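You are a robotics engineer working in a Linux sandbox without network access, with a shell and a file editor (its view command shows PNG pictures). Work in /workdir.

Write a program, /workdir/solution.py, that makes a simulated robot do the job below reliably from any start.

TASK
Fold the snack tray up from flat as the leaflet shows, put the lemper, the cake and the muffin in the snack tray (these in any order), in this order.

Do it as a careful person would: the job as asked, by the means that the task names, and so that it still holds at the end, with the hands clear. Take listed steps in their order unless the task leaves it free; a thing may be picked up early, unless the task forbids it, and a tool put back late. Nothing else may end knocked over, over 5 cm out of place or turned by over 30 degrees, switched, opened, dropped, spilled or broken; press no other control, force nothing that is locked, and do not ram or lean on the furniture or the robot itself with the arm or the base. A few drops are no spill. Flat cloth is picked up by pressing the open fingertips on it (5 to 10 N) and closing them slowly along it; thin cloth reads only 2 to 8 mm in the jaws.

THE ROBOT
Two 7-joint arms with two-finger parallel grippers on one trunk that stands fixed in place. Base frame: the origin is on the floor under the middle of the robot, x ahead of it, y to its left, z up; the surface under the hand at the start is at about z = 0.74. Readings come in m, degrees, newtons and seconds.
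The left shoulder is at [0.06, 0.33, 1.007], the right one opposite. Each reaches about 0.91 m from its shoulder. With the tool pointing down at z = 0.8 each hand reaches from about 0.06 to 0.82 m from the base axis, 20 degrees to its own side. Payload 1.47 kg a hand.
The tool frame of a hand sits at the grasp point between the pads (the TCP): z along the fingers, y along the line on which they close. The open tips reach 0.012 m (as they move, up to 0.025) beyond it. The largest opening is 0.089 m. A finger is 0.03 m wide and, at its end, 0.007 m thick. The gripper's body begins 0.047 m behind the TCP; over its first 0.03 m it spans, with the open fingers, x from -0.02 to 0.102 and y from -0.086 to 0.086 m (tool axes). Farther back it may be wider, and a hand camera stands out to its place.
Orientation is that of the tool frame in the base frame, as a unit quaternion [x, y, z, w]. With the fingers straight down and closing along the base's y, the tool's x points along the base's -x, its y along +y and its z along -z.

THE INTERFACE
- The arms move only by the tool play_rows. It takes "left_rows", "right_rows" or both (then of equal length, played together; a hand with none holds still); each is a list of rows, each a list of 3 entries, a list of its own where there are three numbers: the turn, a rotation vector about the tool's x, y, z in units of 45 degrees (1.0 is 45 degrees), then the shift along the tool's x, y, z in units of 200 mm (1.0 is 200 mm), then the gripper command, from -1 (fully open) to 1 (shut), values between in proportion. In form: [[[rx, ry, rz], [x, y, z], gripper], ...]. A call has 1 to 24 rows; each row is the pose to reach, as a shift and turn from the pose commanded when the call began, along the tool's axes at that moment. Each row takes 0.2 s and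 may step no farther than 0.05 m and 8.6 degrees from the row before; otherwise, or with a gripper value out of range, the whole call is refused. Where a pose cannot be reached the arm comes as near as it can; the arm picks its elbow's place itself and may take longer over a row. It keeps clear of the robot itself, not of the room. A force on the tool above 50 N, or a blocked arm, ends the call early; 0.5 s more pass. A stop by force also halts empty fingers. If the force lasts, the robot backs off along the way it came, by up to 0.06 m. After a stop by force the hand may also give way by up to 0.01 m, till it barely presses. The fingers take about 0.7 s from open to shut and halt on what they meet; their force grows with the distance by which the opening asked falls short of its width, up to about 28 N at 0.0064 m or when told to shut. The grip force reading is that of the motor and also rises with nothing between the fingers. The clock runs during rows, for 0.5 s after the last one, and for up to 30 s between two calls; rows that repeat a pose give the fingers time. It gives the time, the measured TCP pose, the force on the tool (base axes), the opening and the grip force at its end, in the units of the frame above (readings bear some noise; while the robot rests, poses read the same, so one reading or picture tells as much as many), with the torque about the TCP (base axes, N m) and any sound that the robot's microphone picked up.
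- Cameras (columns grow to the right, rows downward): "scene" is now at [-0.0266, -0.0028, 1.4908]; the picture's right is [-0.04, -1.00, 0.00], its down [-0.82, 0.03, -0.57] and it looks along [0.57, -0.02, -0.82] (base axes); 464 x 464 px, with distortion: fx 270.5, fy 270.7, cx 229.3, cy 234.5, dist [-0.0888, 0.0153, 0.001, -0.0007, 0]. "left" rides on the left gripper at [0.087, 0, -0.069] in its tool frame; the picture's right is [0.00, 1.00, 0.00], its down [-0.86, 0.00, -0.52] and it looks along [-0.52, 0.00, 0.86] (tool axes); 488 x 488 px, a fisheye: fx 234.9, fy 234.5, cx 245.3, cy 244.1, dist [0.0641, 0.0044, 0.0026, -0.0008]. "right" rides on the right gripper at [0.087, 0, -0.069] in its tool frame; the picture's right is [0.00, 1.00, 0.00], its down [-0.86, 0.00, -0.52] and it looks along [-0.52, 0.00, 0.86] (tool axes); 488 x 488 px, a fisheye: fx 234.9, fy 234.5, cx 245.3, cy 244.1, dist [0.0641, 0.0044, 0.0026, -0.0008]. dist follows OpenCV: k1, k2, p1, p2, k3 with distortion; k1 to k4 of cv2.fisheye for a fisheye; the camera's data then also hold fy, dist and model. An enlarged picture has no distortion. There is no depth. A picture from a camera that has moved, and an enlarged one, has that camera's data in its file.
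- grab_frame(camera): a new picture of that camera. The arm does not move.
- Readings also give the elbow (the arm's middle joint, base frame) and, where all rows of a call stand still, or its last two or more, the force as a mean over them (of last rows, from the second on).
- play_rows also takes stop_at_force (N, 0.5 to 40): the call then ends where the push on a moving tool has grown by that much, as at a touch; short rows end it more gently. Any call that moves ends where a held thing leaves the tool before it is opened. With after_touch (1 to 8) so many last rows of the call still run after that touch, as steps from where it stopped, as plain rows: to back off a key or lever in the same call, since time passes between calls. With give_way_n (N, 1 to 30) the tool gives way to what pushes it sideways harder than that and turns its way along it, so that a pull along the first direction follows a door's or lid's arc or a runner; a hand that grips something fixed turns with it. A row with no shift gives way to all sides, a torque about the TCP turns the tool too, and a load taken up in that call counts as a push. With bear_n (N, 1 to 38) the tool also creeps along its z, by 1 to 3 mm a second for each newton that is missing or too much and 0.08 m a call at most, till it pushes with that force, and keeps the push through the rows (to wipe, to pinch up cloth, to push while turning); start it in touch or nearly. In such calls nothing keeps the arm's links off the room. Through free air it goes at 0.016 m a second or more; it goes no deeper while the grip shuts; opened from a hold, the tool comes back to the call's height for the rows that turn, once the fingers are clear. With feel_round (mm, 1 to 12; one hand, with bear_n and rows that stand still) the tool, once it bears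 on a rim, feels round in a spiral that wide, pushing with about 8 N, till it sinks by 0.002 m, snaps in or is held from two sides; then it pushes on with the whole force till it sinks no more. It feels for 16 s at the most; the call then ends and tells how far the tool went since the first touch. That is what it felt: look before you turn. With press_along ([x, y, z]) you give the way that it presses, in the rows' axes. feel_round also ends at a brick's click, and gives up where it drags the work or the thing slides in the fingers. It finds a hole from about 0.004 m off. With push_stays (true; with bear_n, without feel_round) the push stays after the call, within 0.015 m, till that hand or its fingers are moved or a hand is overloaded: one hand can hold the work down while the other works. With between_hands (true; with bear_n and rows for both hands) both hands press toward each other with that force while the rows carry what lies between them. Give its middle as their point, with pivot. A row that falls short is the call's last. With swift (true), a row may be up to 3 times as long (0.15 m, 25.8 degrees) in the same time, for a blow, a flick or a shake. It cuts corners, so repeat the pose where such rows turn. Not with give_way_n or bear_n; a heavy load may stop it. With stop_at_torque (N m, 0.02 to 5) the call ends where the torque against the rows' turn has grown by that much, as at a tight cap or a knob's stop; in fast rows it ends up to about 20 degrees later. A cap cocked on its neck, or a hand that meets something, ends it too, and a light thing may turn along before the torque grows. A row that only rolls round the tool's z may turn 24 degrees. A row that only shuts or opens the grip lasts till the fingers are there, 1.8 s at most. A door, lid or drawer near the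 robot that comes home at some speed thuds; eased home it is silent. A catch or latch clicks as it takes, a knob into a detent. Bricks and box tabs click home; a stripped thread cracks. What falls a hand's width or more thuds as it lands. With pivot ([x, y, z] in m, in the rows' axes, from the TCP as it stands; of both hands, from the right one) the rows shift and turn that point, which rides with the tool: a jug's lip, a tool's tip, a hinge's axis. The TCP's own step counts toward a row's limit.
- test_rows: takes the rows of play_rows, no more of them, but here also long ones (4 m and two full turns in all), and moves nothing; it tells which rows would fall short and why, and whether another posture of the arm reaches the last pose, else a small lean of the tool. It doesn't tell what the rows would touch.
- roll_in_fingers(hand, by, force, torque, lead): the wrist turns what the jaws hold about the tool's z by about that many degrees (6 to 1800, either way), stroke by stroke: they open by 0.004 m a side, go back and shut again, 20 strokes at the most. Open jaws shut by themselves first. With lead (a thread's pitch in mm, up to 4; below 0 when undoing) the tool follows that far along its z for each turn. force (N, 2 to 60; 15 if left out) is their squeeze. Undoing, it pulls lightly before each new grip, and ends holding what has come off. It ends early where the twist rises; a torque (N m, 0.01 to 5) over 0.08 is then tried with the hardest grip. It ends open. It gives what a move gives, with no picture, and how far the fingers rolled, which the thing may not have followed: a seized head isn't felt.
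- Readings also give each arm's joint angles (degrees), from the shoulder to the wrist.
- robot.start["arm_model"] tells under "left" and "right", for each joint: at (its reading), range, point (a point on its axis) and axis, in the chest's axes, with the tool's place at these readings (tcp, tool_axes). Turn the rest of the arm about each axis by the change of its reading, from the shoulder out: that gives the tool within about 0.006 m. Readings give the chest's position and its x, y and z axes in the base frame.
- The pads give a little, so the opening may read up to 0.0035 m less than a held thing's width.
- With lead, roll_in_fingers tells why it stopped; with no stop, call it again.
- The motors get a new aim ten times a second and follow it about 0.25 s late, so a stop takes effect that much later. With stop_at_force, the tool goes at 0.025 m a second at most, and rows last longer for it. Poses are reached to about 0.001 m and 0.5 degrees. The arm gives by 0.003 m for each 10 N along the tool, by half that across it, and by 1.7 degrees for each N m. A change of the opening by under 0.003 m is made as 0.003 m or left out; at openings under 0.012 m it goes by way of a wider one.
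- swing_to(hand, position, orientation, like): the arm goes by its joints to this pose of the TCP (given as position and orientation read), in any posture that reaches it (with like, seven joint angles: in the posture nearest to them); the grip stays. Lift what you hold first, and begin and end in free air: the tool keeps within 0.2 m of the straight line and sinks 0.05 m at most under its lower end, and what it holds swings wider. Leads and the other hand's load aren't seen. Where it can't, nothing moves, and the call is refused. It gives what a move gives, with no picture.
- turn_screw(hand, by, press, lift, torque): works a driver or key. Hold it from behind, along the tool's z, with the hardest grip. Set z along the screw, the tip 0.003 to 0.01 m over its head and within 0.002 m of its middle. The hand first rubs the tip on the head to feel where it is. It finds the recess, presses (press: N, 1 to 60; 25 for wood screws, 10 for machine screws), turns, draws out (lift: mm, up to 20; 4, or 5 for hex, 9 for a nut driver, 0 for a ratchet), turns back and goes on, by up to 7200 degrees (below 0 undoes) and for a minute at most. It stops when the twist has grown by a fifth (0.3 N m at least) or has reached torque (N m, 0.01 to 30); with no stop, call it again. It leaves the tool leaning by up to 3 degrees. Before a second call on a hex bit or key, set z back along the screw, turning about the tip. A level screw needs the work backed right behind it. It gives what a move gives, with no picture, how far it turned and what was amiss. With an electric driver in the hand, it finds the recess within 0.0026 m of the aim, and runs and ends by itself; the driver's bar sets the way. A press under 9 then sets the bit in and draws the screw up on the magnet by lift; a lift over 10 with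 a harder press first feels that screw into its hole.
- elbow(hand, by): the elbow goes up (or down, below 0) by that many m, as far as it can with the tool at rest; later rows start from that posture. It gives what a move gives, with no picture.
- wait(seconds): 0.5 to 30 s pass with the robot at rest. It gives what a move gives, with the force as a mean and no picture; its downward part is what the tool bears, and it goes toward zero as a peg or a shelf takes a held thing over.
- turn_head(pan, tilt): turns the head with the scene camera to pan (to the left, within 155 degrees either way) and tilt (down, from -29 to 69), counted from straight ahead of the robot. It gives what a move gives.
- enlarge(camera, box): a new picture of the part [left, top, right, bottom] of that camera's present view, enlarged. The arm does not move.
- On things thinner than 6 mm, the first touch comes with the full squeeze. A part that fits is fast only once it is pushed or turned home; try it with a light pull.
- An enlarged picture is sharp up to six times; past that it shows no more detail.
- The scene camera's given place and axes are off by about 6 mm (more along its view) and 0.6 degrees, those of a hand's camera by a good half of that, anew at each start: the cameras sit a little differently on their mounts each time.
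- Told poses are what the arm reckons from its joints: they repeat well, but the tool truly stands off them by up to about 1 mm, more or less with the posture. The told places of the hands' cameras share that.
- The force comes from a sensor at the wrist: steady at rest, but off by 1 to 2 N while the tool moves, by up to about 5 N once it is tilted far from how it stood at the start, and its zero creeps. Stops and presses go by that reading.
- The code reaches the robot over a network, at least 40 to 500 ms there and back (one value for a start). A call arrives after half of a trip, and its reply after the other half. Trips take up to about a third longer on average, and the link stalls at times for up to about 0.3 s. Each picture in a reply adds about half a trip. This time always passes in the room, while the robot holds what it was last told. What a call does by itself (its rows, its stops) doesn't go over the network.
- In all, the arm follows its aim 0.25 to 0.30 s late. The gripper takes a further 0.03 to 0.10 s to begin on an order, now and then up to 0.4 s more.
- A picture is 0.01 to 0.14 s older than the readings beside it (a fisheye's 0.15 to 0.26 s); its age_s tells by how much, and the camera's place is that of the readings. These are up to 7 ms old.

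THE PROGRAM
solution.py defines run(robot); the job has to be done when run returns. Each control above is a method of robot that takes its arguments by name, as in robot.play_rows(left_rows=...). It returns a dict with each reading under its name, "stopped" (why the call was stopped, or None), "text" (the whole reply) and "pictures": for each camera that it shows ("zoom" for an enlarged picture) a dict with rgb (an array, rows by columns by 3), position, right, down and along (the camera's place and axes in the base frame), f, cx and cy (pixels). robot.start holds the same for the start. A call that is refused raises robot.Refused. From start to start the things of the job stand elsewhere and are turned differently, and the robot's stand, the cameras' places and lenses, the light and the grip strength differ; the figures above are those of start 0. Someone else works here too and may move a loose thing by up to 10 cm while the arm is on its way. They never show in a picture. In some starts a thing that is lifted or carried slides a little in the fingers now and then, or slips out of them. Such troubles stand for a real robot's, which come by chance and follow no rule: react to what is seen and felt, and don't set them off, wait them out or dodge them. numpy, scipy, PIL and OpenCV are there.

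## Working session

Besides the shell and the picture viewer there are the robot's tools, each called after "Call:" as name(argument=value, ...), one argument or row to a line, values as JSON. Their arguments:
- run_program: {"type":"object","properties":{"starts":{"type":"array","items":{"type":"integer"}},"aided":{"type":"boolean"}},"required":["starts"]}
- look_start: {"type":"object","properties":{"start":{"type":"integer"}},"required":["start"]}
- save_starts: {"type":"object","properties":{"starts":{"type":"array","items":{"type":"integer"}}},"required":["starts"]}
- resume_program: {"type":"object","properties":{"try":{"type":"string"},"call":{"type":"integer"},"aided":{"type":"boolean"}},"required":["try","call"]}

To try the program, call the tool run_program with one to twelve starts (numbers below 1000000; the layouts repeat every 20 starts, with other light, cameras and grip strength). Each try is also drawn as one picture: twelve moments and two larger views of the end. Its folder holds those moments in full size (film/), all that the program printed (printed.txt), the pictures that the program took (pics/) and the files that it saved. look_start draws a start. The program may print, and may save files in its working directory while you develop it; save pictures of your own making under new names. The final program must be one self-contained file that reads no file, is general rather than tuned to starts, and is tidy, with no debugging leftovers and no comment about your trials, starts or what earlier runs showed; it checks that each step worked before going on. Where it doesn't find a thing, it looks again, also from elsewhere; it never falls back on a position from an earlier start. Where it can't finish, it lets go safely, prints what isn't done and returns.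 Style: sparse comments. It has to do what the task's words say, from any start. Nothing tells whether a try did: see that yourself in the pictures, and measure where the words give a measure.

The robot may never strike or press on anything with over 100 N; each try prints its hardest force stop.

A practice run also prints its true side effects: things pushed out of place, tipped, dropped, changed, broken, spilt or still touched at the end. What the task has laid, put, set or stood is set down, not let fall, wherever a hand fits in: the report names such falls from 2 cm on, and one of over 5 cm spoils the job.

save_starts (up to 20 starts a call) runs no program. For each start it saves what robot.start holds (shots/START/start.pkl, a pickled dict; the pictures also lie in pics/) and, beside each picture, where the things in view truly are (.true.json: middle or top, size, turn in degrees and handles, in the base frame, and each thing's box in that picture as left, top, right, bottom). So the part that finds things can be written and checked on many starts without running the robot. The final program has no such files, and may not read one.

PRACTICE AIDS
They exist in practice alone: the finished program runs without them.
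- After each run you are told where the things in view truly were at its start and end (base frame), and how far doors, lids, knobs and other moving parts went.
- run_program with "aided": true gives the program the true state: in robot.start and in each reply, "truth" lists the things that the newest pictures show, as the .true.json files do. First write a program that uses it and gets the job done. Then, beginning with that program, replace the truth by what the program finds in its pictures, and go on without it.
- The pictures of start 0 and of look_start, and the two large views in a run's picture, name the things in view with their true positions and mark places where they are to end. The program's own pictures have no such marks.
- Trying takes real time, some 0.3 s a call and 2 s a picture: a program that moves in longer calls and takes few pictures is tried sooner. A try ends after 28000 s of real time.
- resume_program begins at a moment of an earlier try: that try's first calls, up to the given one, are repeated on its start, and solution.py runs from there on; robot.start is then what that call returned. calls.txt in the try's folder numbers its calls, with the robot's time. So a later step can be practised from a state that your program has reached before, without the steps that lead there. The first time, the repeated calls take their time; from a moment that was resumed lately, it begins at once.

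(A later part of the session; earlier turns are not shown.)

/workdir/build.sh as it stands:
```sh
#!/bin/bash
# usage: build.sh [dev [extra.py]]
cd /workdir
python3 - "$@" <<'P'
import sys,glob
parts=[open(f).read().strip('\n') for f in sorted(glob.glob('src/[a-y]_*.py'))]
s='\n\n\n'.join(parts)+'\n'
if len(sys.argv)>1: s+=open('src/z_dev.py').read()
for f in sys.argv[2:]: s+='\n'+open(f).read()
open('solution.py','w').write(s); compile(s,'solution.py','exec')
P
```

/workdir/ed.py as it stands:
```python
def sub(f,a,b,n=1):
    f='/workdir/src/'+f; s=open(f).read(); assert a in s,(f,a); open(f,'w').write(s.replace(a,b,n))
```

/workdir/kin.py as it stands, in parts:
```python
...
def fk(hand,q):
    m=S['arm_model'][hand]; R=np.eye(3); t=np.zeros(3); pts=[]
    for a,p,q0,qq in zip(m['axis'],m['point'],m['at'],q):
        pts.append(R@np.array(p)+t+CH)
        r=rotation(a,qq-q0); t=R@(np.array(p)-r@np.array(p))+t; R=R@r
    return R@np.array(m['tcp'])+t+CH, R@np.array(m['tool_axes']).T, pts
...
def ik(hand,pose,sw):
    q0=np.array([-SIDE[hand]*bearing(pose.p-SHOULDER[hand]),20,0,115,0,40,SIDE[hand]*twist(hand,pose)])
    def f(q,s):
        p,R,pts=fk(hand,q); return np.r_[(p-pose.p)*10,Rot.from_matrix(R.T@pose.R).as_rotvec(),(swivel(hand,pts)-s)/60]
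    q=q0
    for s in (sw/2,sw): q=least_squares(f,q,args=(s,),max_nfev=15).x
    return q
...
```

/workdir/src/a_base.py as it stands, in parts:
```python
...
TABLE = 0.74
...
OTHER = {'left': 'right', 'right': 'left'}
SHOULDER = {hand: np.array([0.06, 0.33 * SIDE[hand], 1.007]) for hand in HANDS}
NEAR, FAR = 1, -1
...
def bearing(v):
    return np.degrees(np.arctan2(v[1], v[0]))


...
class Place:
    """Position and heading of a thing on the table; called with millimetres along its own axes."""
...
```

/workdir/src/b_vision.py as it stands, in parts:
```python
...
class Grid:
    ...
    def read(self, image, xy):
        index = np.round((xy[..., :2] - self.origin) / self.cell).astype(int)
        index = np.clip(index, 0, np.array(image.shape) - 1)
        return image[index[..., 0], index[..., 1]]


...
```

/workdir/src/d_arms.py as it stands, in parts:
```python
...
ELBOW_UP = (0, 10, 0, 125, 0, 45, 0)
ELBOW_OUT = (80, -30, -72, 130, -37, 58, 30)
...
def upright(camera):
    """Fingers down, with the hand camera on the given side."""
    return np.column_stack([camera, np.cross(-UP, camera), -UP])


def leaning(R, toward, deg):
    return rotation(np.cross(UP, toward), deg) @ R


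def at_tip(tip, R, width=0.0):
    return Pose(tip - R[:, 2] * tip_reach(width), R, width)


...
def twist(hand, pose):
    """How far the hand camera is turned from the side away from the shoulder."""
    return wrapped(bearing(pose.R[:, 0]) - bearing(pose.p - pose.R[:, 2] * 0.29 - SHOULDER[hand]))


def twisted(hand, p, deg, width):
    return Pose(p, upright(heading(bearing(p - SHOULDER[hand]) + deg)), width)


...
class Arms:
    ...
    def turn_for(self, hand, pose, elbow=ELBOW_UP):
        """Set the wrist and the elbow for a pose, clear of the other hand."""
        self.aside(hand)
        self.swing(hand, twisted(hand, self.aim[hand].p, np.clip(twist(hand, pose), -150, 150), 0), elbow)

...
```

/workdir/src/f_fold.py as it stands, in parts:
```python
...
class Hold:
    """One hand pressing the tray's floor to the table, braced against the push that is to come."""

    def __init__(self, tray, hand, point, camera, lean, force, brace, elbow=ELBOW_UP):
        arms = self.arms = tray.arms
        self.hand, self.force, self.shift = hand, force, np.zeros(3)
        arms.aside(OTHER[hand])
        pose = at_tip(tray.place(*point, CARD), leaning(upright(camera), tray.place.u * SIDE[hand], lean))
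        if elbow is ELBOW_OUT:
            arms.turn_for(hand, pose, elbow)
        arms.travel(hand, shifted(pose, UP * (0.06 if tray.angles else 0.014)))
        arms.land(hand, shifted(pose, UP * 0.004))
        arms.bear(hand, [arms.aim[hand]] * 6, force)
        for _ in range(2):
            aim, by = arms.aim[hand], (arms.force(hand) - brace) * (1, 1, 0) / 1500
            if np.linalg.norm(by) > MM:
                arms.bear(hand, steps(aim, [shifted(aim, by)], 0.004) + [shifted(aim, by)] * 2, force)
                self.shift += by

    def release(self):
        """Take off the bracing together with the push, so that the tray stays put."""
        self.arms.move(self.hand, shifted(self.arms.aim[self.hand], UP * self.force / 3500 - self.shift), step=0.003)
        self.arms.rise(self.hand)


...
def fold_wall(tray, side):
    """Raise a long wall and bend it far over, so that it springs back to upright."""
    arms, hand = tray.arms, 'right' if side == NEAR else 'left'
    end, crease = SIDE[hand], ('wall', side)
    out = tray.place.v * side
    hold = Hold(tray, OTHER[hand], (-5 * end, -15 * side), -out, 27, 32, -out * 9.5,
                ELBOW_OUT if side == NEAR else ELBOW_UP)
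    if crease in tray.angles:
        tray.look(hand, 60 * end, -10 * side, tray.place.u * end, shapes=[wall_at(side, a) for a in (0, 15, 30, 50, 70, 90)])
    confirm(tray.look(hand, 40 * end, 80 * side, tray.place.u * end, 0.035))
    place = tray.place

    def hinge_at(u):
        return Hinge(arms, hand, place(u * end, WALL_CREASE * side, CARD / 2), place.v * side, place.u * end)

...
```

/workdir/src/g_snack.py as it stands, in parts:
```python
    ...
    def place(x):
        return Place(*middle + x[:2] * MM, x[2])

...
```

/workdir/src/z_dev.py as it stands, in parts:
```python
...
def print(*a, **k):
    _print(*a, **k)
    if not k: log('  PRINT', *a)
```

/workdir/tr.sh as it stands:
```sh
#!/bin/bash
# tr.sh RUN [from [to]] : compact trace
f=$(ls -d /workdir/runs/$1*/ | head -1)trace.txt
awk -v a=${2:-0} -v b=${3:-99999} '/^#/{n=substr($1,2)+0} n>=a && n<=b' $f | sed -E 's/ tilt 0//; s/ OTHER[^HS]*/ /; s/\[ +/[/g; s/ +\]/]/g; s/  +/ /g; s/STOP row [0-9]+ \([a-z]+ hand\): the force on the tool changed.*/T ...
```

```bash
cd /workdir; ./tr.sh 061_start18 0 135 | grep -v "FIT\|calibrate" | cut -c1-230 | tail -62; for r in runs/061_*; do echo $r; grep -h "release" $r/trace.txt | grep -v rise | sed -E 's/.*(F\[[^]]*\]) q.*\| (\[[^]]*\]).*/\1 \2/' | tr '\n' ' '; echo; done
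```

```text
#63 105.2 work.wall.lift_edge.bear R [-15.8 84.3 7.6] w38.1 F[-16.0,-0.2,-1.0] q[50,26,10,120,-19,33,162] | [0.421 0.13 92.] W 5/0 L 0/0 0/0/0 R 0/0 0/0/0 
#64 106.8 work.wall.lift_edge.bear R [-15.9 83.8 10.8] w38.1 F[-15.9,-1.4,-1.2] q[50,25,10,120,-19,33,162] | [0.421 0.13 92.] W 9/0 L 0/0 0/0/0 R 0/0 0/0/0 
#65 108.4 work.wall.lift_edge.bear R [-15.9 82.7 15.2] w38.5 F[-16.9,-0.5,-1.5] q[50,24,10,120,-18,34,162] | [0.421 0.13 92.] W 14/0 L 0/0 0/0/0 R 0/0 0/0/0 
#66 110.0 work.wall.lift_edge.bear R [-15.9 80.3 22.] w38.5 F[-17.4,-1.6,0.8] q[51,23,9,121,-20,32,164] | [0.421 0.13 92.] W 22/0 L 0/0 0/0/0 R 0/0 0/0/0 
#67 111.5 work.wall.lift_edge.bear R [-16. 76.2 31.3] w38.5 F[-16.0,-1.2,4.0] q[52,22,8,121,-23,33,166] | [0.421 0.13 92.] W 33/0 L 0/0 0/0/0 R 0/0 0/0/0 
#68 113.1 work.wall.lift_edge.bear R [-15.7 67.6 42.5] w37.4 F[-13.7,-1.5,8.1] q[53,21,6,121,-25,34,168] | [0.421 0.13 92.] W 50/0 L 0/0 0/0/0 R 0/0 0/0/0 
#69 115.9 work.wall.lift_edge R [-19.8 92. 31.4] w35.3 F[0.2,0.7,-0.2] q[56,20,6,125,-27,32,173] | [0.421 0.13 92.] W 21/0 L 0/0 0/0/0 R 0/0 0/0/0 
#70 117.2 work.wall R [-66.5 123.5 39.] w0.0 F[0.2,1.0,-0.2] q[104,12,-40,140,-25,23,175] | [0.421 0.13 92.] W 21/0 L 0/0 0/0/0 R 0/0 0/0/0 
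#71 118.5 work.wall R [-67.1 119.2 8.3] w0.0 F[0.3,1.2,0.0] q[107,20,-43,140,-15,16,169] | [0.421 0.13 92.] W 21/0 L 0/0 0/0/0 R 0/0 0/0/0 
#72 121.2 work.wall R [-63.2 93.4 32.1] w0.0 F[-1.3,-0.7,-1.4] q[109,20,-48,137,-8,20,159] | [0.425 0.131 95.] W 50/1 L 0/0 0/0/0 R 0/0 0/0/0 STOP row 11 (left hand): the force on the tool passed its limit at 50
 PRINT Trouble with the near wall: stopped in row 11 (left hand): the force on the tool passed its limit at 50 N (the readings are from after the stop); the commanded pose is now the measured one.
#74 123.5 work.back_off.aside.rise R [-61. 93.2 49.] w0.0 F[0.2,1.0,-0.2] q[111,17,-51,137,-11,22,160] | [0.426 0.13 95.] W 30/1 L 0/0 0/0/0 R 0/0 0/0/-0
#75 124.2 work.back_off.aside.rise R [-61.6 93.6 86.2] w0.0 F[0.1,0.7,-0.3] q[116,10,-57,136,-18,29,164] | [0.426 0.13 95.] W 30/1 L 0/0 0/0/0 R 0/0 0/0/-0
#76 126.2 work.back_off.aside R [-266.8 68.7 145.5] w0.0 F[0.1,0.5,-0.2] q[84,-24,-51,141,-22,56,168] | [0.425 0.13 95.] W 30/1 L 0/0 0/0/0 R 0/0 0/0/-0
#77 127.4 work.back_off.aside.rise L [6.3 -10.8 18.1] w0.0 F[0.0,0.1,0.3] q[120,-33,-110,149,-16,14,22] | [0.425 0.13 95.] W 30/1 L 0/0 0/0/0 R 0/0 0/0/-0
#78 128.3 work.back_off.aside.rise L [6.5 -11.4 89.2] w0.0 F[0.5,0.0,0.5] q[100,-31,-86,148,-12,26,24] | [0.425 0.13 95.] W 30/1 L 0/0 0/0/0 R 0/0 0/0/-0
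#79 130.3 work.back_off.aside L [271. 21.7 146.6] w0.0 F[0.1,0.0,0.6] q[44,-39,-52,148,-34,63,38] | [0.425 0.13 95.] W 30/1 L 0/0 0/0/0 R 0/0 0/0/-0
#80 131.9 work.prepare.survey L [394.2 30. 256.2] w0.0 F[0.2,0.1,0.5] q[32,-42,-49,129,-30,82,38] | [0.425 0.13 95.] W 30/1 L 0/0 0/0/0 R 0/0 0/0/-0
#81 134.6 work.prepare.survey.swing L [394.3 30.6 255.8] w0.0 F[0.0,0.1,0.8] q[-31,-24,-1,131,0,72,-60] | [0.425 0.13 95.] W 30/1 L 0/0 0/0/0 R 0/0 0/0/-0
#82 137.2 work.prepare.survey R [-641.6 119.9 256.6] w0.0 F[-0.2,0.2,-0.3] q[12,-30,-36,130,-18,76,167] | [0.425 0.13 95.] W 30/1 L 0/0 0/0/0 R 0/0 0/0/-0
#83 142.4 work.prepare.survey.swing R [-641.4 120.6 256.] w0.0 F[0.1,0.0,-0.6] q[-30,-24,-2,132,0,72,-60] | [0.425 0.13 95.] W 30/1 L 0/0 0/0/0 R 0/0 0/0/-0
#84 143.4 work.prepare.survey | [0.425 0.13 95.] W 30/1 L 0/0 0/0/0 R 0/0 0/0/-0
#87 148.3 work.prepare.survey.look.travel L [-4.4 -17.9 104.3] w0.0 F[0.4,0.1,0.6] q[0,1,28,133,-1,46,-57] | [0.425 0.13 95.] W 30/1 L 0/0 0/0/0 R 0/0 0/0/-0
#90 152.3 work.wall.__init__.aside R [-264. 69.3 145.6] w0.0 F[0.0,0.2,-0.5] q[3,-16,27,142,9,53,-68] | [0.425 0.13 95.] W 30/1 L 0/0 0/0/0 R 0/0 0/0/-0
#91 155.3 work.wall.__init__.turn_for.aside L [272. 20.6 146.6] w0.0 F[0.4,0.0,0.3] q[-21,-24,8,150,4,54,-61] | [0.425 0.13 95.] W 30/1 L 0/0 0/0/0 R 0/0 0/0/-0
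#92 158.9 work.wall.__init__.turn_for.swing L [274.1 21. 145.2] w0.0 F[0.1,0.0,0.8] q[45,-40,-53,148,-35,63,41] | [0.425 0.13 95.] W 30/1 L 0/0 0/0/0 R 0/0 0/0/-0
#93 161.7 work.wall.__init__.travel L [5.1 -14.3 63.8] w0.0 F[0.1,-0.3,0.6] q[108,-32,-96,148,-15,23,27] | [0.425 0.13 95.] W 30/1 L 0/0 0/0/0 R 0/0 0/0/-0
#94 165.6 work.wall.__init__.land.lower L [6.1 -13.9 5.6] w0.0 F[0.5,0.0,1.6] q[125,-34,-115,147,-18,13,26] | [0.426 0.129 95.] W 30/1 L 0/0 0/0/0 R 0/0 0/0/0 TOUCH
#95 167.9 work.wall.__init__.bear L [7.5 -14.2 2.] w2.1 F[-8.4,7.2,33.5] q[125,-35,-116,147,-18,12,25] | [0.426 0.129 95.] W 30/1 L 0/0 0/0/0 R 0/0 0/0/-0
#96 169.6 work.wall.__init__.bear L [6.7 -13.9 4.4] w0.0 F[-1.4,0.9,6.6] q[124,-35,-116,149,-19,10,25] | [0.426 0.13 95.] W 30/1 L 0/0 0/0/0 R 0/0 0/0/0 STOP row 6 (left hand): the force on the tool passed its limit at 50 
 PRINT Trouble with the near wall: stopped in row 6 (left hand): the force on the tool passed its limit at 50 N (the readings are from after the stop); the commanded pose is now the measured one.
#98 171.8 work.back_off.aside.rise L [7.6 -13.8 17.7] w0.0 F[0.2,-0.2,0.6] q[120,-34,-111,149,-18,13,25] | [0.426 0.13 95.] W 30/1 L 0/0 0/0/0 R 0/0 0/0/-0
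#99 172.8 work.back_off.aside.rise L [7.2 -13.7 89.2] w0.0 F[0.3,-0.1,0.7] q[99,-32,-87,149,-14,25,27] | [0.426 0.13 95.] W 30/1 L 0/0 0/0/0 R 0/0 0/0/-0
#100 174.8 work.back_off.aside L [273.6 21.9 145.4] w0.0 F[0.3,-0.2,0.6] q[44,-39,-53,148,-34,63,40] | [0.426 0.13 95.] W 30/1 L 0/0 0/0/0 R 0/0 0/0/-0
#101 176.4 work.prepare.survey L [393.4 31.5 255.5] w0.0 F[0.2,0.3,0.7] q[33,-42,-49,130,-31,82,40] | [0.426 0.13 95.] W 30/1 L 0/0 0/0/0 R 0/0 0/0/-0
#102 179.1 work.prepare.survey.swing L [394.4 31.3 256.] w0.0 F[0.0,0.1,0.5] q[-31,-24,-1,132,-1,72,-60] | [0.426 0.13 95.] W 30/1 L 0/0 0/0/0 R 0/0 0/0/-0
#103 181.7 work.prepare.survey R [-642.6 123. 254.8] w0.0 F[-0.3,0.1,-0.4] q[-28,-24,-4,132,-2,72,-59] | [0.426 0.13 95.] W 30/1 L 0/0 0/0/0 R 0/0 0/0/-0
#104 182.5 work.prepare.survey.swing R [-641.9 122. 256.] w0.0 F[0.0,-0.1,-0.3] q[-31,-24,-2,132,0,72,-60] | [0.426 0.13 95.] W 30/1 L 0/0 0/0/0 R 0/0 0/0/-0
#105 183.6 work.prepare.survey | [0.426 0.13 95.] W 30/1 L 0/0 0/0/0 R 0/0 0/0/-0
#108 188.5 work.prepare.survey.look.travel L [-5.4 -19. 106.3] w0.0 F[0.0,0.1,0.9] q[0,2,28,133,0,46,-57] | [0.426 0.13 95.] W 30/1 L 0/0 0/0/0 R 0/0 0/0/-0
#111 193.2 work.wall.__init__.aside R [-265.5 69.8 145.8] w0.0 F[0.0,-0.2,-0.4] q[3,-16,27,142,9,54,-67] | [0.426 0.13 95.] W 30/1 L 0/0 0/0/0 R 0/0 0/0/-0
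#112 196.2 work.wall.__init__.turn_for.aside L [272.4 22. 146.8] w0.0 F[0.0,0.1,0.7] q[-21,-24,8,150,4,54,-60] | [0.426 0.13 95.] W 30/1 L 0/0 0/0/0 R 0/0 0/0/-0
#113 199.8 work.wall.__init__.turn_for.swing L [273.7 21.7 146.1] w0.0 F[0.2,-0.2,0.8] q[45,-40,-53,148,-35,64,41] | [0.426 0.13 95.] W 30/1 L 0/0 0/0/0 R 0/0 0/0/-0
#114 202.6 work.wall.__init__.travel L [5.7 -16.1 62.3] w0.0 F[0.2,0.1,0.8] q[109,-32,-96,147,-15,22,27] | [0.426 0.13 95.] W 30/1 L 0/0 0/0/0 R 0/0 0/0/-0
#115 206.3 work.wall.__init__.land.lower L [7.5 -16.6 5.5] w0.0 F[0.1,-0.3,1.4] q[125,-34,-116,147,-18,13,26] | [0.426 0.129 95.] W 30/1 L 0/0 0/0/0 R 0/0 0/0/0 TOUCH
#116 208.6 work.wall.__init__.bear L [8.4 -16.2 2.6] w0.7 F[-7.4,6.6,29.9] q[126,-35,-117,147,-18,12,25] | [0.427 0.129 95.] W 30/1 L 0/0 0/0/0 R 0/0 0/0/-0
#117 210.9 work.wall.__init__.bear L [8.9 -16.7 2.3] w1.8 F[7.5,-2.4,32.0] q[125,-35,-117,148,-19,10,25] | [0.426 0.129 95.] W 30/1 L 0/0 0/0/0 R 0/0 0/0/-0
#118 212.6 work.wall.__init__.bear L [9.2 -16.7 2.1] w2.4 F[8.2,1.8,31.0] q[125,-34,-117,149,-19,9,25] | [0.426 0.129 95.] W 30/1 L 0/0 0/0/0 R 0/0 0/0/-0
#119 218.6 work.wall.look.travel.turn_for.swing R [-263.1 69.5 146.4] w0.0 F[-0.2,0.1,-0.5] q[28,-14,3,142,1,53,131] | [0.426 0.129 95.] W 30/1 L 0/0 0/0/0 R 0/0 0/0/0 
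#120 220.4 work.wall.look.travel R [-57.1 -10.7 106.6] w0.0 F[0.2,0.0,-0.2] q[36,22,11,105,-5,53,135] | [0.426 0.129 95.] W 30/1 L 0/0 0/0/0 R 0/0 0/0/0 
 SHAPE @122 [-1374,-426,0,-1276,-2277,-4284]
#123 223.5 work.wall.look.travel R [-41.6 80.6 105.3] w34.7 F[0.1,0.1,-0.6] q[42,13,14,118,-5,49,144] | [0.426 0.129 95.] W 30/1 L 0/0 0/0/0 R 0/0 0/0/0 
#126 227.8 work.wall.travel R [-66.5 122.9 40.] w0.0 F[0.2,1.1,-0.2] q[92,10,-31,140,-31,23,176] | [0.425 0.129 95.] W 30/1 L 0/0 0/0/0 R 0/0 0/0/0 
#127 229.4 work.wall R [-66.4 122.9 40.] w0.0 F[0.3,1.1,-0.2] q[92,10,-31,140,-31,23,176] | [0.425 0.129 95.] W 30/1 L 0/0 0/0/0 R 0/0 0/0/0 
#128 231.4 work.wall R [-66.3 119.3 9.4] w0.0 F[0.4,1.2,-0.3] q[97,17,-35,140,-26,16,173] | [0.425 0.129 95.] W 30/1 L 0/0 0/0/0 R 0/0 0/0/0 
#129 236.9 work.wall R [-66.4 31.2 24.7] w0.0 F[-8.2,-2.7,6.1] q[72,23,-22,123,5,31,133] | [0.425 0.129 95.] W 142/1 L -17/0 0/0/0 R -17/0 0/0/0 
#130 239.2 work.wall.bear R [-66.5 27.1 18.7] w0.0 F[-9.3,-4.4,8.0] q[72,24,-22,122,6,30,132] | [0.425 0.129 95.] W 153/1 L -52/0 0/0/0 R -52/0 0/0/0 
#131 241.3 work.wall.bear R [-66.4 24.7 13.7] w0.0 F[-16.0,-9.8,23.6] q[71,25,-21,122,6,30,132] | [0.425 0.129 95.] W 161/1 L -79/0 0/0/0 R -79/0 0/0/0 
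#132 243.5 work.wall.bear R [-67.4 24.7 13.6] w0.0 F[-17.6,-11.2,27.3] q[71,25,-21,122,7,30,132] | [0.425 0.13 95.] W 162/1 L -79/0 0/0/0 R -79/0 0/0/0 
#133 247.2 work.wall R [-68. 78.8 66.6] w0.0 F[0.0,1.0,-0.4] q[91,11,-34,134,-13,28,155] | [0.425 0.13 95.] W 94/1 L -43/0 0/0/0 R -43/0 0/0/0 
#134 248.8 work.wall.look.travel R [-82. 16.6 93.4] w0.0 F[0.2,0.2,-0.9] q[73,18,-28,115,11,48,124] | [0.425 0.129 95.] W 94/1 L -43/0 0/0/0 R -43/0 0/0/0 
 SHAPE @136 [0,-1248,-2896,-4019,-3946,-3349]
runs/061_start11
F[-6.8, 4.7, 20.4] [ 0.481  0.207 95.   ] F[-1.7, -3.5, 21.6] [ 0.485  0.212 95.   ] F[-7.3, -7.7, 25.1] [ 0.485  0.213 95.   ] F[-4.9, 1.5, 16.2] [ 0.485  0.212 95.   ] F[-6.4, 0.4, 17.9] [ 0.485  0.211 95.   ] F[-4.6, -4.0, 20.7] [ 0.435  0.17  96.   ] 
runs/061_start12
F[-6.1, 2.5, 16.0] [ 0.423  0.184 94.   ] F[-2.1, -2.5, 19.7] [ 0.425  0.186 95.   ] F[-4.9, -4.5, 21.8] [ 0.426  0.187 94.   ] F[-4.9, -0.1, 15.7] [ 0.425  0.186 94.   ] F[-3.4, 0.3, 12.1] [ 0.425  0.185 94.   ] F[-2.9, -2.8, 18.5] [ 0.427  0.187 94.   ] 
runs/061_start13
F[-5.9, 3.3, 16.5] [ 0.449  0.165 95.   ] F[-3.7, -4.1, 20.7] [ 0.451  0.168 95.   ] F[-5.0, -4.8, 21.9] [ 0.452  0.167 95.   ] F[-7.2, 0.9, 17.6] [ 0.451  0.167 95.   ] F[-5.8, -0.6, 15.5] [ 0.452  0.166 95.   ] F[-4.4, -3.6, 20.4] [ 0.453  0.169 95.   ] 
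runs/061_start15
F[-7.2, 4.0, 20.0] [ 0.462  0.226 96.   ] F[-4.3, -6.6, 24.2] [ 0.465  0.23  97.   ] F[-5.9, -7.1, 24.6] [ 0.466  0.23  96.   ] F[-6.2, -0.4, 16.4] [ 0.465  0.23  96.   ] F[-5.9, -0.9, 15.9] [ 0.465  0.229 96.   ] F[-6.1, -6.3, 21.4] [ 0.438  0.168 96.   ] 
runs/061_start16
F[-7.8, 4.4, 18.4] [ 0.444  0.243 95.   ] F[-1.3, -2.2, 21.1] [ 0.448  0.247 95.   ] F[-5.7, -7.8, 24.2] [ 0.448  0.248 95.   ] F[-7.5, 1.4, 17.9] [ 0.447  0.247 95.   ] F[-6.1, -0.1, 15.3] [ 0.447  0.247 95.   ] F[-2.9, -2.9, 18.6] [ 0.428  0.169 96.   ] 
runs/061_start17
F[-6.6, 2.0, 16.6] [ 0.421  0.174 97.   ] F[-3.5, -3.9, 20.2] [ 0.424  0.176 97.   ] F[-5.5, -6.9, 23.2] [ 0.424  0.177 97.   ] F[-6.4, -0.1, 17.1] [ 0.424  0.176 97.   ] F[-6.7, 0.0, 17.1] [ 0.424  0.175 97.   ] F[-4.7, -5.4, 20.3] [ 0.426  0.178 96.   ] 
runs/061_start18
F[-4.5, 3.7, 14.8] [ 0.427  0.128 95.   ] F[-3.0, -3.7, 18.5] [ 0.429  0.13  95.   ] F[-4.7, -2.8, 19.1] [ 0.43   0.131 95.   ] F[-5.1, 1.1, 17.1] [ 0.429  0.13  95.   ] F[-3.8, 0.2, 13.6] [ 0.43  0.13 95.  ] F[-4.7, -3.3, 18.8] [ 0.432  0.13  95.   ] 
runs/061_start19
F[-6.5, 2.2, 16.0] [ 0.424  0.303 83.   ] F[-4.2, -6.9, 25.7] [ 0.428  0.308 83.   ] F[-5.9, -8.2, 24.6] [ 0.429  0.31  83.   ] F[-4.7, -1.0, 13.3] [ 0.428  0.309 83.   ] F[-6.5, -1.9, 19.3] [ 0.428  0.308 83.   ] F[-3.8, -4.2, 20.3] [ 0.42   0.208 99.   ] 
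runs/061_start8
F[-5.5, 2.8, 14.5] [ 0.393  0.303 89.   ] F[-2.9, -6.5, 24.6] [ 0.396  0.308 89.   ] F[-5.4, -9.9, 26.2] [ 0.397  0.309 88.   ] F[-4.1, 0.5, 12.1] [ 0.397  0.308 88.   ] F[-5.0, -1.5, 15.3] [ 0.397  0.308 88.   ] F[-4.4, -5.2, 18.4] [ 0.398  0.096 93.   ] 
```

View /workdir/runs/061_start8/film.png

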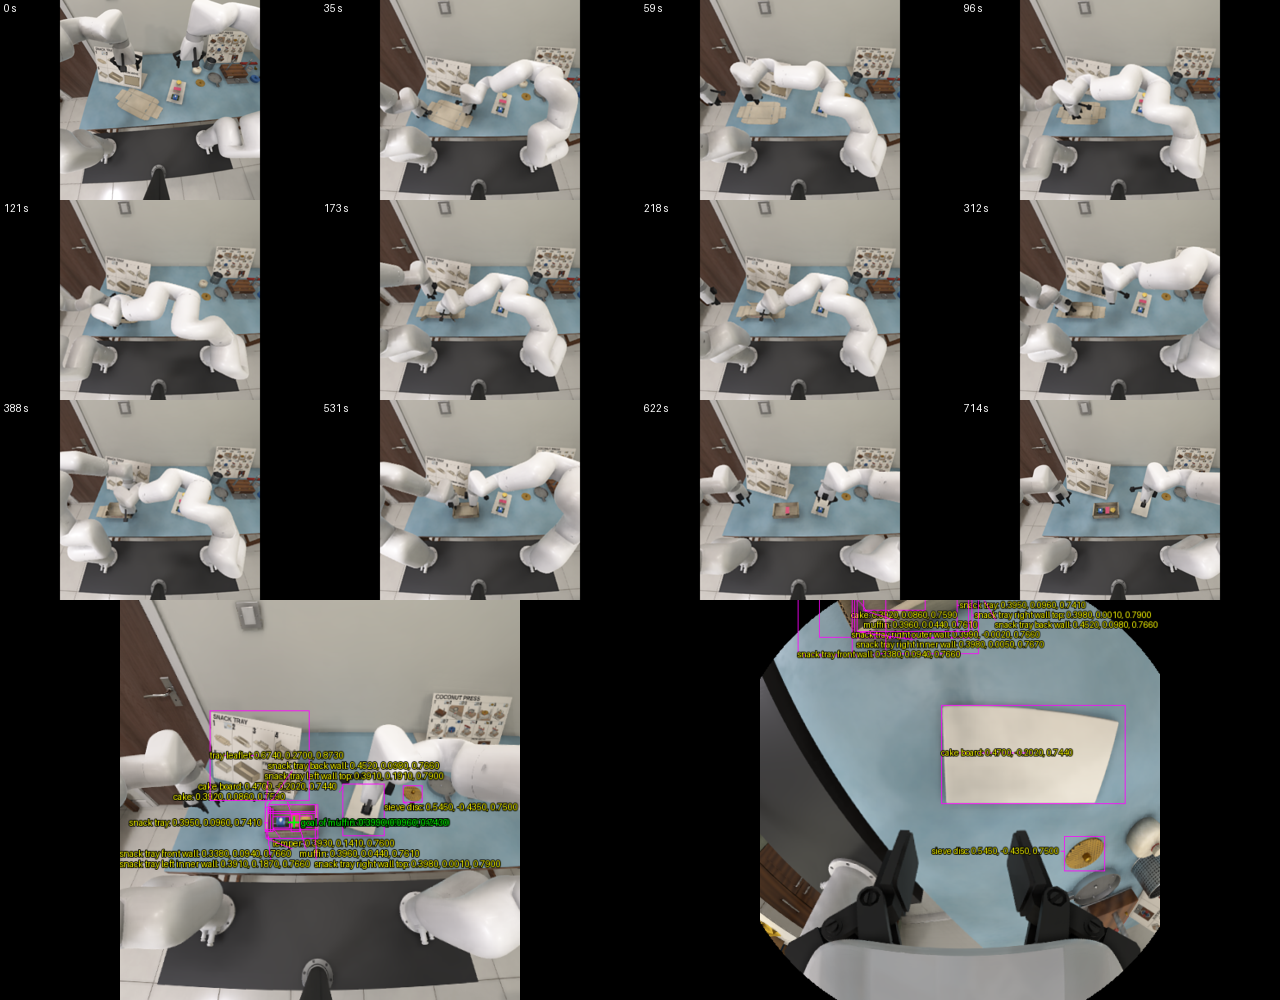

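```bash
cd /workdir && for r in runs/055_* runs/059_* runs/061_*; do echo -n "$r "; grep -m1 "lift_edge.bear" $r/trace.txt | sed -E 's/.* R .* (q\[[^]]*\]) \| (\[[^]]*\]).*OTHER .*(q\[[^]]*\]).*/\2 R\1 L\3/' | cut -c1-150; echo -n "      minj6 R: "; grep "work.fold_wall" $r/trace.txt | grep " R \[" | head -30 | sed -E 's/^[^q]*q\[([^]]*)\].*/\1/' | awk -F', ' '{if(m==""||$6<m)m=$6; if($7>M)M=$7}END{print m, M}'; done
cat > k2.py <<'E'
exec(open('kin.py').read().split("if __name__")[0])
for y in (0.24,0.27,0.30,0.33):
  for x in (0.39,0.46):
    P=Place(x,y,90)
    hold=at_tip(P(5,-15,3),leaning(upright(-P.v),P.u,27))
    sp=twisted('left',np.array([0.38,y+0.27,TABLE+0.17]),twist('left',hold),0)
    for sw in (0,20,35):
        q=ik('left',sp,sw); base=np.array([-bearing(sp.p-SHOULDER['left']),0,0,0,0,0,twist('left',sp)])
        qh=ik('left',hold,sw)
        print(x,y,sw,np.round(q-base).astype(int),np.round(qh).astype(int),fk('left',qh)[2][3].round(2))
E
python3 k2.py
```

```text
runs/055_start1 #61 125.7 work.fold_wall.lift_edge.bear R [-14.4  85.1   2.8] w36.8 g5.1 F[-9.6, -7.0, 4.0] q[67, 45, 2, 87, -10, 46, 160] | [ 0.396  0.278 95.   ] ti
      minj6 R: 17 175
runs/055_start10 #62 129.4 work.fold_wall.lift_edge.bear R [-16.   86.2   2.9] w36.7 g5.6 F[-10.4, -4.1, 4.3] q[55, 33, -2, 107, -7, 36, 146] | [ 0.502  0.141 92.   ] 
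      minj6 R: 20 175
runs/055_start14 #61 120.7 work.fold_wall.lift_edge.bear R [-15.1  84.9   3. ] w36.9 g5.3 F[-10.8, -4.4, 3.6] q[60, 45, 7, 86, -15, 47, 164] | [ 0.431  0.257 90.   ] t
      minj6 R: 19 176
runs/055_start19       minj6 R:  
runs/055_start2 #61 96.8 work.fold_wall.lift_edge.bear R [-15.2  85.1   3.1] w36.8 g5.5 F[-11.0, -3.7, 2.9] q[66, 49, 4, 78, -11, 51, 166] | [ 0.405  0.29  89.   ] ti
      minj6 R: 14 175
runs/055_start5 #89 146.1 work.fold_wall.lift_edge.bear R [-13.5  85.5   3. ] w36.7 g5.2 F[-9.6, -5.6, 3.4] q[60, 45, 6, 86, -13, 46, 161] | [ 0.437  0.257 92.   ] ti
      minj6 R: 19 176
runs/059_start0 [ 0.458  0.095 92.   ] Rq[49, 25, 4, 122, -14, 30, 152] Lq[11, 18, 12, 135, 59, 24, -30]
      minj6 R: 12 176
runs/059_start19 [ 0.414  0.301 83.   ] Rq[72, 55, -5, 68, -2, 56, 167] Lq[-19, 11, 10, 143, 40, 40, -50]
      minj6 R: 48 176
runs/059_start3 [ 0.454  0.206 98.   ] Rq[61, 37, -1, 101, -7, 38, 147] Lq[-3, 13, 10, 142, 59, 28, -38]
      minj6 R: 21 169
runs/059_start4 [ 0.481  0.182 94.   ] Rq[58, 37, -1, 101, -8, 39, 149] Lq[-3, 18, 13, 135, 52, 29, -33]
      minj6 R: 21 171
runs/059_start6 [ 0.442  0.255 91.   ] Rq[56, 46, 10, 85, -18, 49, 163] Lq[-11, 13, 10, 142, 49, 34, -43]
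      minj6 R: 19 175
runs/059_start7 [ 0.451  0.103 91.   ] Rq[43, 25, 12, 122, -20, 31, 158] Lq[13, 17, 9, 137, 61, 26, -34]
      minj6 R: 12 175
runs/059_start8 [ 0.392  0.303 89.   ] Rq[66, 51, 7, 76, -15, 52, 170] Lq[-18, 7, 9, 149, 45, 37, -51]
      minj6 R: 44 175
runs/059_start9 [ 0.509  0.191 94.   ] Rq[60, 41, -5, 95, -2, 42, 143] Lq[-5, 21, 12, 130, 49, 30, -32]
      minj6 R: 22 163
runs/061_start11 [ 0.48   0.208 95.   ] Rq[64, 40, -7, 95, -1, 42, 145] Lq[112, -49, -114, 137, -39, 26, 30]
      minj6 R: 23 164
runs/061_start12 [ 0.423  0.184 94.   ] Rq[62, 32, 0, 109, -9, 36, 155] Lq[109, -41, -112, 149, -37, 17, 31]
      minj6 R: 12 176
runs/061_start13 [ 0.446  0.166 94.   ] Rq[49, 32, 11, 110, -19, 37, 158] Lq[117, -40, -116, 145, -30, 16, 28]
      minj6 R: 16 176
runs/061_start15 [ 0.461  0.226 96.   ] Rq[58, 41, 4, 94, -11, 42, 152] Lq[105, -47, -112, 142, -40, 24, 29]
      minj6 R: 23 172
runs/061_start16 [ 0.442  0.243 95.   ] Rq[56, 43, 9, 91, -16, 45, 159] Lq[103, -39, -112, 146, -22, 22, 12]
      minj6 R: 22 176
runs/061_start17 [ 0.421  0.174 97.   ] Rq[56, 30, 6, 112, -14, 35, 155] Lq[112, -37, -113, 151, -30, 12, 30]
      minj6 R: 15 176
runs/061_start18 [ 0.421  0.13  92.   ] Rq[49, 26, 11, 120, -18, 33, 161] Lq[125, -34, -116, 148, -17, 12, 22]
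      minj6 R: 16 176
runs/061_start19 [ 0.423  0.303 83.   ] Rq[72, 57, -6, 65, -1, 58, 166] Lq[95, -40, -111, 142, -22, 35, -4]
      minj6 R: 14 175
runs/061_start8 [ 0.391  0.304 89.   ] Rq[65, 52, 7, 75, -14, 53, 169] Lq[85, -38, -106, 151, -22, 30, -2]
      minj6 R: 13 176
0.39 0.24 0 [  0 -16   0 143   0  53   0] [  2   6   0 150  53  35 -45] [0.14 0.33 1.29]
0.39 0.24 20 [ 51 -24 -49 142 -22  56  17] [-75  21  73 154  18  23 -21] [0.14 0.43 1.27]
0.39 0.24 35 [ 68 -35 -63 141 -35  62  29] [-85  36  74 153 -22  23   9] [0.13 0.51 1.23]
0.46 0.24 0 [  0 -16   0 143   0  53   0] [  1  16   0 137  48  38 -41] [0.19 0.33 1.27]
0.46 0.24 20 [ 51 -24 -49 142 -22  56  17] [-54  25  53 140  15  27 -17] [0.18 0.43 1.26]
0.46 0.24 35 [ 68 -35 -63 141 -35  62  29] [-69  39  65 140 -18  27   7] [0.18 0.5  1.22]
0.39 0.27 0 [  0 -12   0 140   0  52   0] [ -4   6   0 150  50  36 -47] [0.14 0.34 1.29]
0.39 0.27 20 [ 58 -22 -55 139 -22  56  17] [-80  21  72 153  16  25 -23] [0.13 0.44 1.27]
0.39 0.27 35 [ 73 -34 -67 138 -36  62  29] [-90  36  75 153 -21  26   3] [0.11 0.51 1.23]
0.46 0.27 0 [  0 -12   0 140   0  52   0] [ -4  16   0 136  46  39 -42] [0.19 0.34 1.27]
0.46 0.27 20 [ 58 -22 -55 139 -22  56  17] [-58  26  53 139  14  29 -20] [0.18 0.44 1.26]
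0.46 0.27 35 [ 73 -34 -67 138 -36  62  29] [-73  39  65 139 -18  30   3] [0.16 0.51 1.22]
0.39 0.3 0 [  0  -9   0 137   0  52   0] [ -9   7   0 149  46  38 -49] [0.15 0.34 1.29]
0.39 0.3 20 [ 66 -20 -63 136 -22  56  17] [-84  21  71 152  13  28 -25] [0.12 0.45 1.27]
0.39 0.3 35 [ 78 -33 -72 135 -36  62  29] [-94  36  74 151 -20  29  -1] [0.1  0.52 1.23]
0.46 0.3 0 [  0  -9   0 137   0  52   0] [ -8  16   0 135  43  41 -44] [0.19 0.35 1.27]
0.46 0.3 20 [ 66 -20 -63 136 -22  56  17] [-61  26  52 138  12  32 -22] [0.17 0.45 1.26]
0.46 0.3 35 [ 78 -33 -72 135 -36  62  29] [-77  39  64 138 -17  32  -1] [0.15 0.52 1.22]
0.39 0.33 0 [  0  -6   0 133   0  53   0] [-14   8   0 147  43  40 -51] [0.15 0.35 1.29]
0.39 0.33 20 [ 76 -19 -72 132 -22  56  17] [-86  22  68 150  11  31 -28] [0.12 0.45 1.27]
0.39 0.33 35 [ 85 -33 -77 131 -37  63  28] [-97  37  74 149 -19  32  -6] [0.09 0.52 1.23]
0.46 0.33 0 [  0  -6   0 133   0  53   0] [-12  17   0 134  41  43 -46] [0.19 0.36 1.27]
0.46 0.33 20 [ 76 -19 -72 132 -22  56  17] [-64  26  50 136  11  34 -24] [0.17 0.46 1.25]
0.46 0.33 35 [ 85 -33 -77 131 -37  63  28] [-80  40  64 136 -17  35  -4] [0.14 0.52 1.22]
```

```bash
cd /workdir && cat > p.py <<'E'
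from ed import sub
sub('f_fold.py','''    hold = Hold(tray, OTHER[hand], (-5 * end, -15 * side), -out, 27, 32, -out * 9.5,
                ELBOW_OUT if side == NEAR else ELBOW_UP)''','''    crowded = side == NEAR and tray.place.centre[1] > 0.265
    hold = Hold(tray, OTHER[hand], (-5 * end, -15 * side), -out, 27, 32, -out * 9.5, crowded)''')
sub('f_fold.py','''force, brace, elbow=ELBOW_UP):''','''force, brace, elbow_out=False):''')
sub('f_fold.py','''        if elbow is ELBOW_OUT:
            arms.turn_for(hand, pose, elbow)
''','''        if elbow_out:
            arms.turn_for(hand, pose, ELBOW_OUT)
''')
sub('f_fold.py','''UP * self.force / 3500 - self.shift), step=0.003)''','''UP * self.force / 1600 - self.shift), step=0.004)''')
E
python3 p.py && ./build.sh dev && cat > summ.sh <<'E'
#!/bin/bash
# summ.sh RUN : troubles and notable events of each try
for r in /workdir/runs/$1_*; do echo "== $(basename $r) $(tail -1 $r/calls.txt | cut -c1-30)"; grep -h "PRINT\|REFUSED" $r/trace.txt | cut -c1-200; grep -h "HEARD" $r/trace.txt | grep -v "click" | sed -E 's/^(#[0-9]+ [0-9.]+ [^ ]+).*HEARD/\1/' | cut -c1-160; grep -h "LEFT\|held thing" $r/trace.txt | cut -d' ' -f1-3 | tr '\n' ' '; done
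E
chmod +x summ.sh
```

```text
(no output)
```

Call:
run_program(
  starts=[20,21,22,23,24,25,26,27,28,29,30,34],
  aided=true,
)

```text
start 20: the program ran to its end; ended at 734 s after 363 calls; force stops 0; side effects: none; picture: runs/062_start20/film.png
truly, at the start (base frame, m): snack tray middle [0.48, 0.072, 0.741], turned 112.0 degrees; lemper middle [0.573, -0.264, 0.766], turned 174.0 degrees; snack tray inside top [0.477, 0.071, 0.743], turned 112.0 degrees; cake middle [0.495, -0.259, 0.765], turned 89.0 degrees; muffin middle [0.418, -0.253, 0.767], turned 86.0 degrees; snack tray back wall middle [0.406, 0.041, 0.741], turned to -0.0 degrees (shut 90.0, open 0.0); snack tray front wall middle [0.555, 0.103, 0.741], turned to -0.0 degrees (shut 90.0, open 0.0); snack tray right outer wall middle [0.434, 0.186, 0.741], turned to 0.0 degrees (shut 90.0, open 0.0); snack tray left outer wall middle [0.527, -0.041, 0.741], turned to 0.0 degrees (shut 90.0, open 0.0); snack tray right back ear middle [0.361, 0.152, 0.741], turned to -0.0 degrees (shut 90.0, open 0.0); snack tray left back ear middle [0.453, -0.068, 0.741], turned to 0.0 degrees (shut 90.0, open 0.0); snack tray right wall top middle [0.423, 0.211, 0.741], turned to -0.0 degrees (shut 90.0, open 0.0); snack tray right front ear middle [0.508, 0.213, 0.741], turned to 0.0 degrees (shut 90.0, open 0.0); snack tray left wall top middle [0.537, -0.066, 0.741], turned to -0.0 degrees (shut 90.0, open 0.0); snack tray left front ear middle [0.599, -0.008, 0.741], turned to -0.0 degrees (shut 90.0, open 0.0); snack tray right inner wall middle [0.413, 0.236, 0.741], turned to -0.0 degrees (shut 90.0, open 0.0)
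truly, at the end (base frame, m): snack tray middle [0.468, 0.088, 0.741], turned 91.0 degrees; lemper middle [0.467, 0.132, 0.76], turned -179.0 degrees; snack tray inside top [0.464, 0.088, 0.743], turned 91.0 degrees; cake middle [0.466, 0.079, 0.759], turned 1.0 degrees; muffin middle [0.469, 0.035, 0.761], turned 116.0 degrees; cake board middle [0.495, -0.259, 0.744], turned 86.0 degrees; snack tray right wall top middle [0.466, 0.184, 0.79], turned to 84.1 degrees (shut 90.0, open 0.0); snack tray left wall top middle [0.47, -0.007, 0.79], turned to 85.9 degrees (shut 90.0, open 0.0); snack tray left back ear middle [0.438, -0.007, 0.764], turned to 89.5 degrees (shut 90.0, open 0.0); snack tray right outer wall middle [0.466, 0.187, 0.766], turned to 89.4 degrees (shut 90.0, open 0.0); snack tray left outer wall middle [0.47, -0.01, 0.766], turned to 89.4 degrees (shut 90.0, open 0.0); snack tray right inner wall middle [0.466, 0.18, 0.767], turned to 95.0 degrees (shut 90.0, open 0.0); snack tray left inner wall middle [0.47, -0.003, 0.766], turned to 93.3 degrees (shut 90.0, open 0.0); snack tray left front ear middle [0.502, -0.006, 0.764], turned to 89.5 degrees (shut 90.0, open 0.0); snack tray back wall middle [0.411, 0.087, 0.766], turned to 89.4 degrees (shut 90.0, open 0.0); snack tray front wall middle [0.525, 0.09, 0.766], turned to 89.4 degrees (shut 90.0, open 0.0)
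truly, parts that move: snack tray back wall turns from 90 (shut) to 0 (open) degrees: -0 at the start, -0 to 161.5 on the way, 89.4 at the end; snack tray front wall turns from 90 (shut) to 0 (open) degrees: -0 at the start, -0 to 161.1 on the way, 89.4 at the end; snack tray right outer wall turns from 90 (shut) to 0 (open) degrees: 0 at the start, 0 to 90.5 on the way, 89.4 at the end; snack tray left outer wall turns from 90 (shut) to 0 (open) degrees: 0 at the start, 0 to 90 on the way, 89.4 at the end; snack tray right back ear turns from 90 (shut) to 0 (open) degrees: -0 at the start, -78.9 to 159.2 on the way, 89.5 at the end; snack tray left back ear turns from 90 (shut) to 0 (open) degrees: 0 at the start, -78.9 to 156.6 on the way, 89.5 at the end; snack tray right wall top turns from 90 (shut) to 0 (open) degrees: -0 at the start, -0 to 99.3 on the way, 84.1 at the end; snack tray right front ear turns from 90 (shut) to 0 (open) degrees: 0 at the start, -78.9 to 156 on the way, 89.5 at the end
The tray is folded and the snacks are in it.

start 21: the program ran to its end; ended at 641 s after 349 calls; force stops 1, the hardest at 50 N; side effects: st box is still touched; st box left side is still touched; st box left inner is still touched; picture: runs/062_start21/film.png
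truly, at the start (base frame, m): snack tray middle [0.442, 0.268, 0.741], turned -75.0 degrees; lemper middle [0.334, -0.109, 0.766], turned 10.0 degrees; snack tray inside top [0.446, 0.269, 0.743], turned -75.0 degrees; cake middle [0.41, -0.092, 0.765], turned -75.0 degrees; muffin middle [0.485, -0.076, 0.767], turned -78.0 degrees; cake board middle [0.41, -0.092, 0.744], turned -78.0 degrees; snack tray left outer wall middle [0.411, 0.386, 0.741], turned to 0.0 degrees (shut 90.0, open 0.0); snack tray back wall middle [0.52, 0.288, 0.741], turned to -0.0 degrees (shut 90.0, open 0.0); snack tray left back ear middle [0.488, 0.403, 0.741], turned to 0.0 degrees (shut 90.0, open 0.0); snack tray left wall top middle [0.404, 0.413, 0.741], turned to -0.0 degrees (shut 90.0, open 0.0); snack tray front wall middle [0.364, 0.247, 0.741], turned to -0.0 degrees (shut 90.0, open 0.0); tray leaflet middle [0.657, 0.426, 0.873], turned -85.0 degrees; snack tray left front ear middle [0.335, 0.363, 0.741], turned to -0.0 degrees (shut 90.0, open 0.0); snack tray left inner wall middle [0.397, 0.439, 0.741], turned to -0.0 degrees (shut 90.0, open 0.0); snack tray right outer wall middle [0.473, 0.149, 0.741], turned to 0.0 degrees (shut 90.0, open 0.0); snack tray right back ear middle [0.549, 0.172, 0.741], turned to -0.0 degrees (shut 90.0, open 0.0)
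truly, at the end (base frame, m): snack tray middle [0.349, 0.271, 0.882], turned 128.0 degrees; lemper middle [0.334, -0.109, 0.766], turned 10.0 degrees; snack tray inside top [0.346, 0.269, 0.884], turned 128.0 degrees; cake middle [0.41, -0.092, 0.765], turned -75.0 degrees; muffin middle [0.485, -0.076, 0.767], turned -78.0 degrees; snack tray left back ear middle [0.382, 0.176, 0.907], turned to 89.6 degrees (shut 90.0, open 0.0); snack tray left outer wall middle [0.41, 0.194, 0.908], turned to 90.1 degrees (shut 90.0, open 0.0); snack tray left inner wall middle [0.406, 0.199, 0.91], turned to 112.0 degrees (shut 90.0, open 0.0); snack tray left wall top middle [0.408, 0.197, 0.933], turned to 68.0 degrees (shut 90.0, open 0.0); snack tray back wall middle [0.304, 0.236, 0.906], turned to 88.2 degrees (shut 90.0, open 0.0); snack tray front wall middle [0.394, 0.307, 0.906], turned to 88.2 degrees (shut 90.0, open 0.0); snack tray right inner wall middle [0.293, 0.343, 0.906], turned to 96.0 degrees (shut 90.0, open 0.0); snack tray right wall top middle [0.29, 0.347, 0.929], turned to 83.1 degrees (shut 90.0, open 0.0); snack tray right outer wall middle [0.288, 0.349, 0.905], turned to 89.4 degrees (shut 90.0, open 0.0); snack tray right front ear middle [0.316, 0.366, 0.904], turned to 89.5 degrees (shut 90.0, open 0.0); sieve disc middle [0.545, -0.335, 0.75], turned -90.0 degrees
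truly, parts that move: snack tray left outer wall turns from 90 (shut) to 0 (open) degrees: 0 at the start, 0 to 90.5 on the way, 90.1 at the end; snack tray back wall turns from 90 (shut) to 0 (open) degrees: -0 at the start, -0 to 161.1 on the way, 88.2 at the end; snack tray left back ear turns from 90 (shut) to 0 (open) degrees: 0 at the start, -78.9 to 156 on the way, 89.6 at the end; snack tray left wall top turns from 90 (shut) to 0 (open) degrees: -0 at the start, -0 to 98.8 on the way, 68 at the end; snack tray front wall turns from 90 (shut) to 0 (open) degrees: -0 at the start, -0 to 161.5 on the way, 88.2 at the end; snack tray left front ear turns from 90 (shut) to 0 (open) degrees: -0 at the start, -78.9 to 157.3 on the way, 89.6 at the end; snack tray left inner wall turns from 90 (shut) to 0 (open) degrees: -0 at the start, -0 to 112 on the way, 112 at the end; snack tray right outer wall turns from 90 (shut) to 0 (open) degrees: 0 at the start, 0 to 90.5 on the way, 89.4 at the end
Trouble with the left end: stopped in row 5 (right hand): the force on the tool passed its limit at 50 N (the readings are from after the stop); the commanded pose is now the measured one.
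Trouble with the left end: the right hand did not land where it should.
Trouble with the left end: the right hand did not land where it should.
Trouble with the left end: the right hand did not land where it should.
Not done: the left end, the snacks.

start 22: the program ran to its end; ended at 892 s after 413 calls; force stops 0; side effects: none; picture: runs/062_start22/film.png
truly, at the start (base frame, m): snack tray middle [0.448, 0.285, 0.741], turned -84.0 degrees; lemper middle [0.508, 0.004, 0.766], turned -138.0 degrees; snack tray inside top [0.452, 0.285, 0.743], turned -84.0 degrees; cake middle [0.452, -0.05, 0.765], turned 137.0 degrees; muffin middle [0.396, -0.103, 0.767], turned 134.0 degrees; cake board middle [0.452, -0.05, 0.744], turned 134.0 degrees; snack tray front wall middle [0.368, 0.277, 0.741], turned to -0.0 degrees (shut 90.0, open 0.0); snack tray left outer wall middle [0.435, 0.407, 0.741], turned to 0.0 degrees (shut 90.0, open 0.0); snack tray back wall middle [0.528, 0.293, 0.741], turned to -0.0 degrees (shut 90.0, open 0.0); snack tray left front ear middle [0.357, 0.396, 0.741], turned to -0.0 degrees (shut 90.0, open 0.0); snack tray left wall top middle [0.433, 0.434, 0.741], turned to -0.0 degrees (shut 90.0, open 0.0); snack tray left back ear middle [0.514, 0.412, 0.741], turned to 0.0 degrees (shut 90.0, open 0.0); snack tray left inner wall middle [0.43, 0.461, 0.741], turned to -0.0 degrees (shut 90.0, open 0.0); snack tray right outer wall middle [0.461, 0.163, 0.741], turned to 0.0 degrees (shut 90.0, open 0.0); snack tray right front ear middle [0.381, 0.158, 0.741], turned to 0.0 degrees (shut 90.0, open 0.0); snack tray right inner wall middle [0.466, 0.109, 0.741], turned to -0.0 degrees (shut 90.0, open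 0.0)
truly, at the end (base frame, m): snack tray middle [0.395, 0.191, 0.741], turned -81.0 degrees; lemper middle [0.388, 0.235, 0.76], turned 9.0 degrees; snack tray inside top [0.399, 0.192, 0.743], turned -81.0 degrees; cake middle [0.394, 0.181, 0.759], turned -171.0 degrees; muffin middle [0.403, 0.139, 0.761], turned 157.0 degrees; cake board middle [0.452, -0.05, 0.744], turned 134.0 degrees; snack tray right wall top middle [0.409, 0.097, 0.79], turned to 83.1 degrees (shut 90.0, open 0.0); snack tray left wall top middle [0.381, 0.285, 0.79], turned to 84.3 degrees (shut 90.0, open 0.0); snack tray right outer wall middle [0.41, 0.094, 0.766], turned to 89.4 degrees (shut 90.0, open 0.0); snack tray right inner wall middle [0.409, 0.101, 0.767], turned to 95.9 degrees (shut 90.0, open 0.0); snack tray left outer wall middle [0.38, 0.289, 0.766], turned to 89.4 degrees (shut 90.0, open 0.0); snack tray left back ear middle [0.412, 0.29, 0.764], turned to 89.5 degrees (shut 90.0, open 0.0); snack tray left inner wall middle [0.381, 0.282, 0.767], turned to 94.8 degrees (shut 90.0, open 0.0); snack tray left front ear middle [0.349, 0.28, 0.764], turned to 89.5 degrees (shut 90.0, open 0.0); snack tray front wall middle [0.339, 0.183, 0.766], turned to 89.4 degrees (shut 90.0, open 0.0); sieve disc middle [0.545, -0.285, 0.75], turned -90.0 degrees
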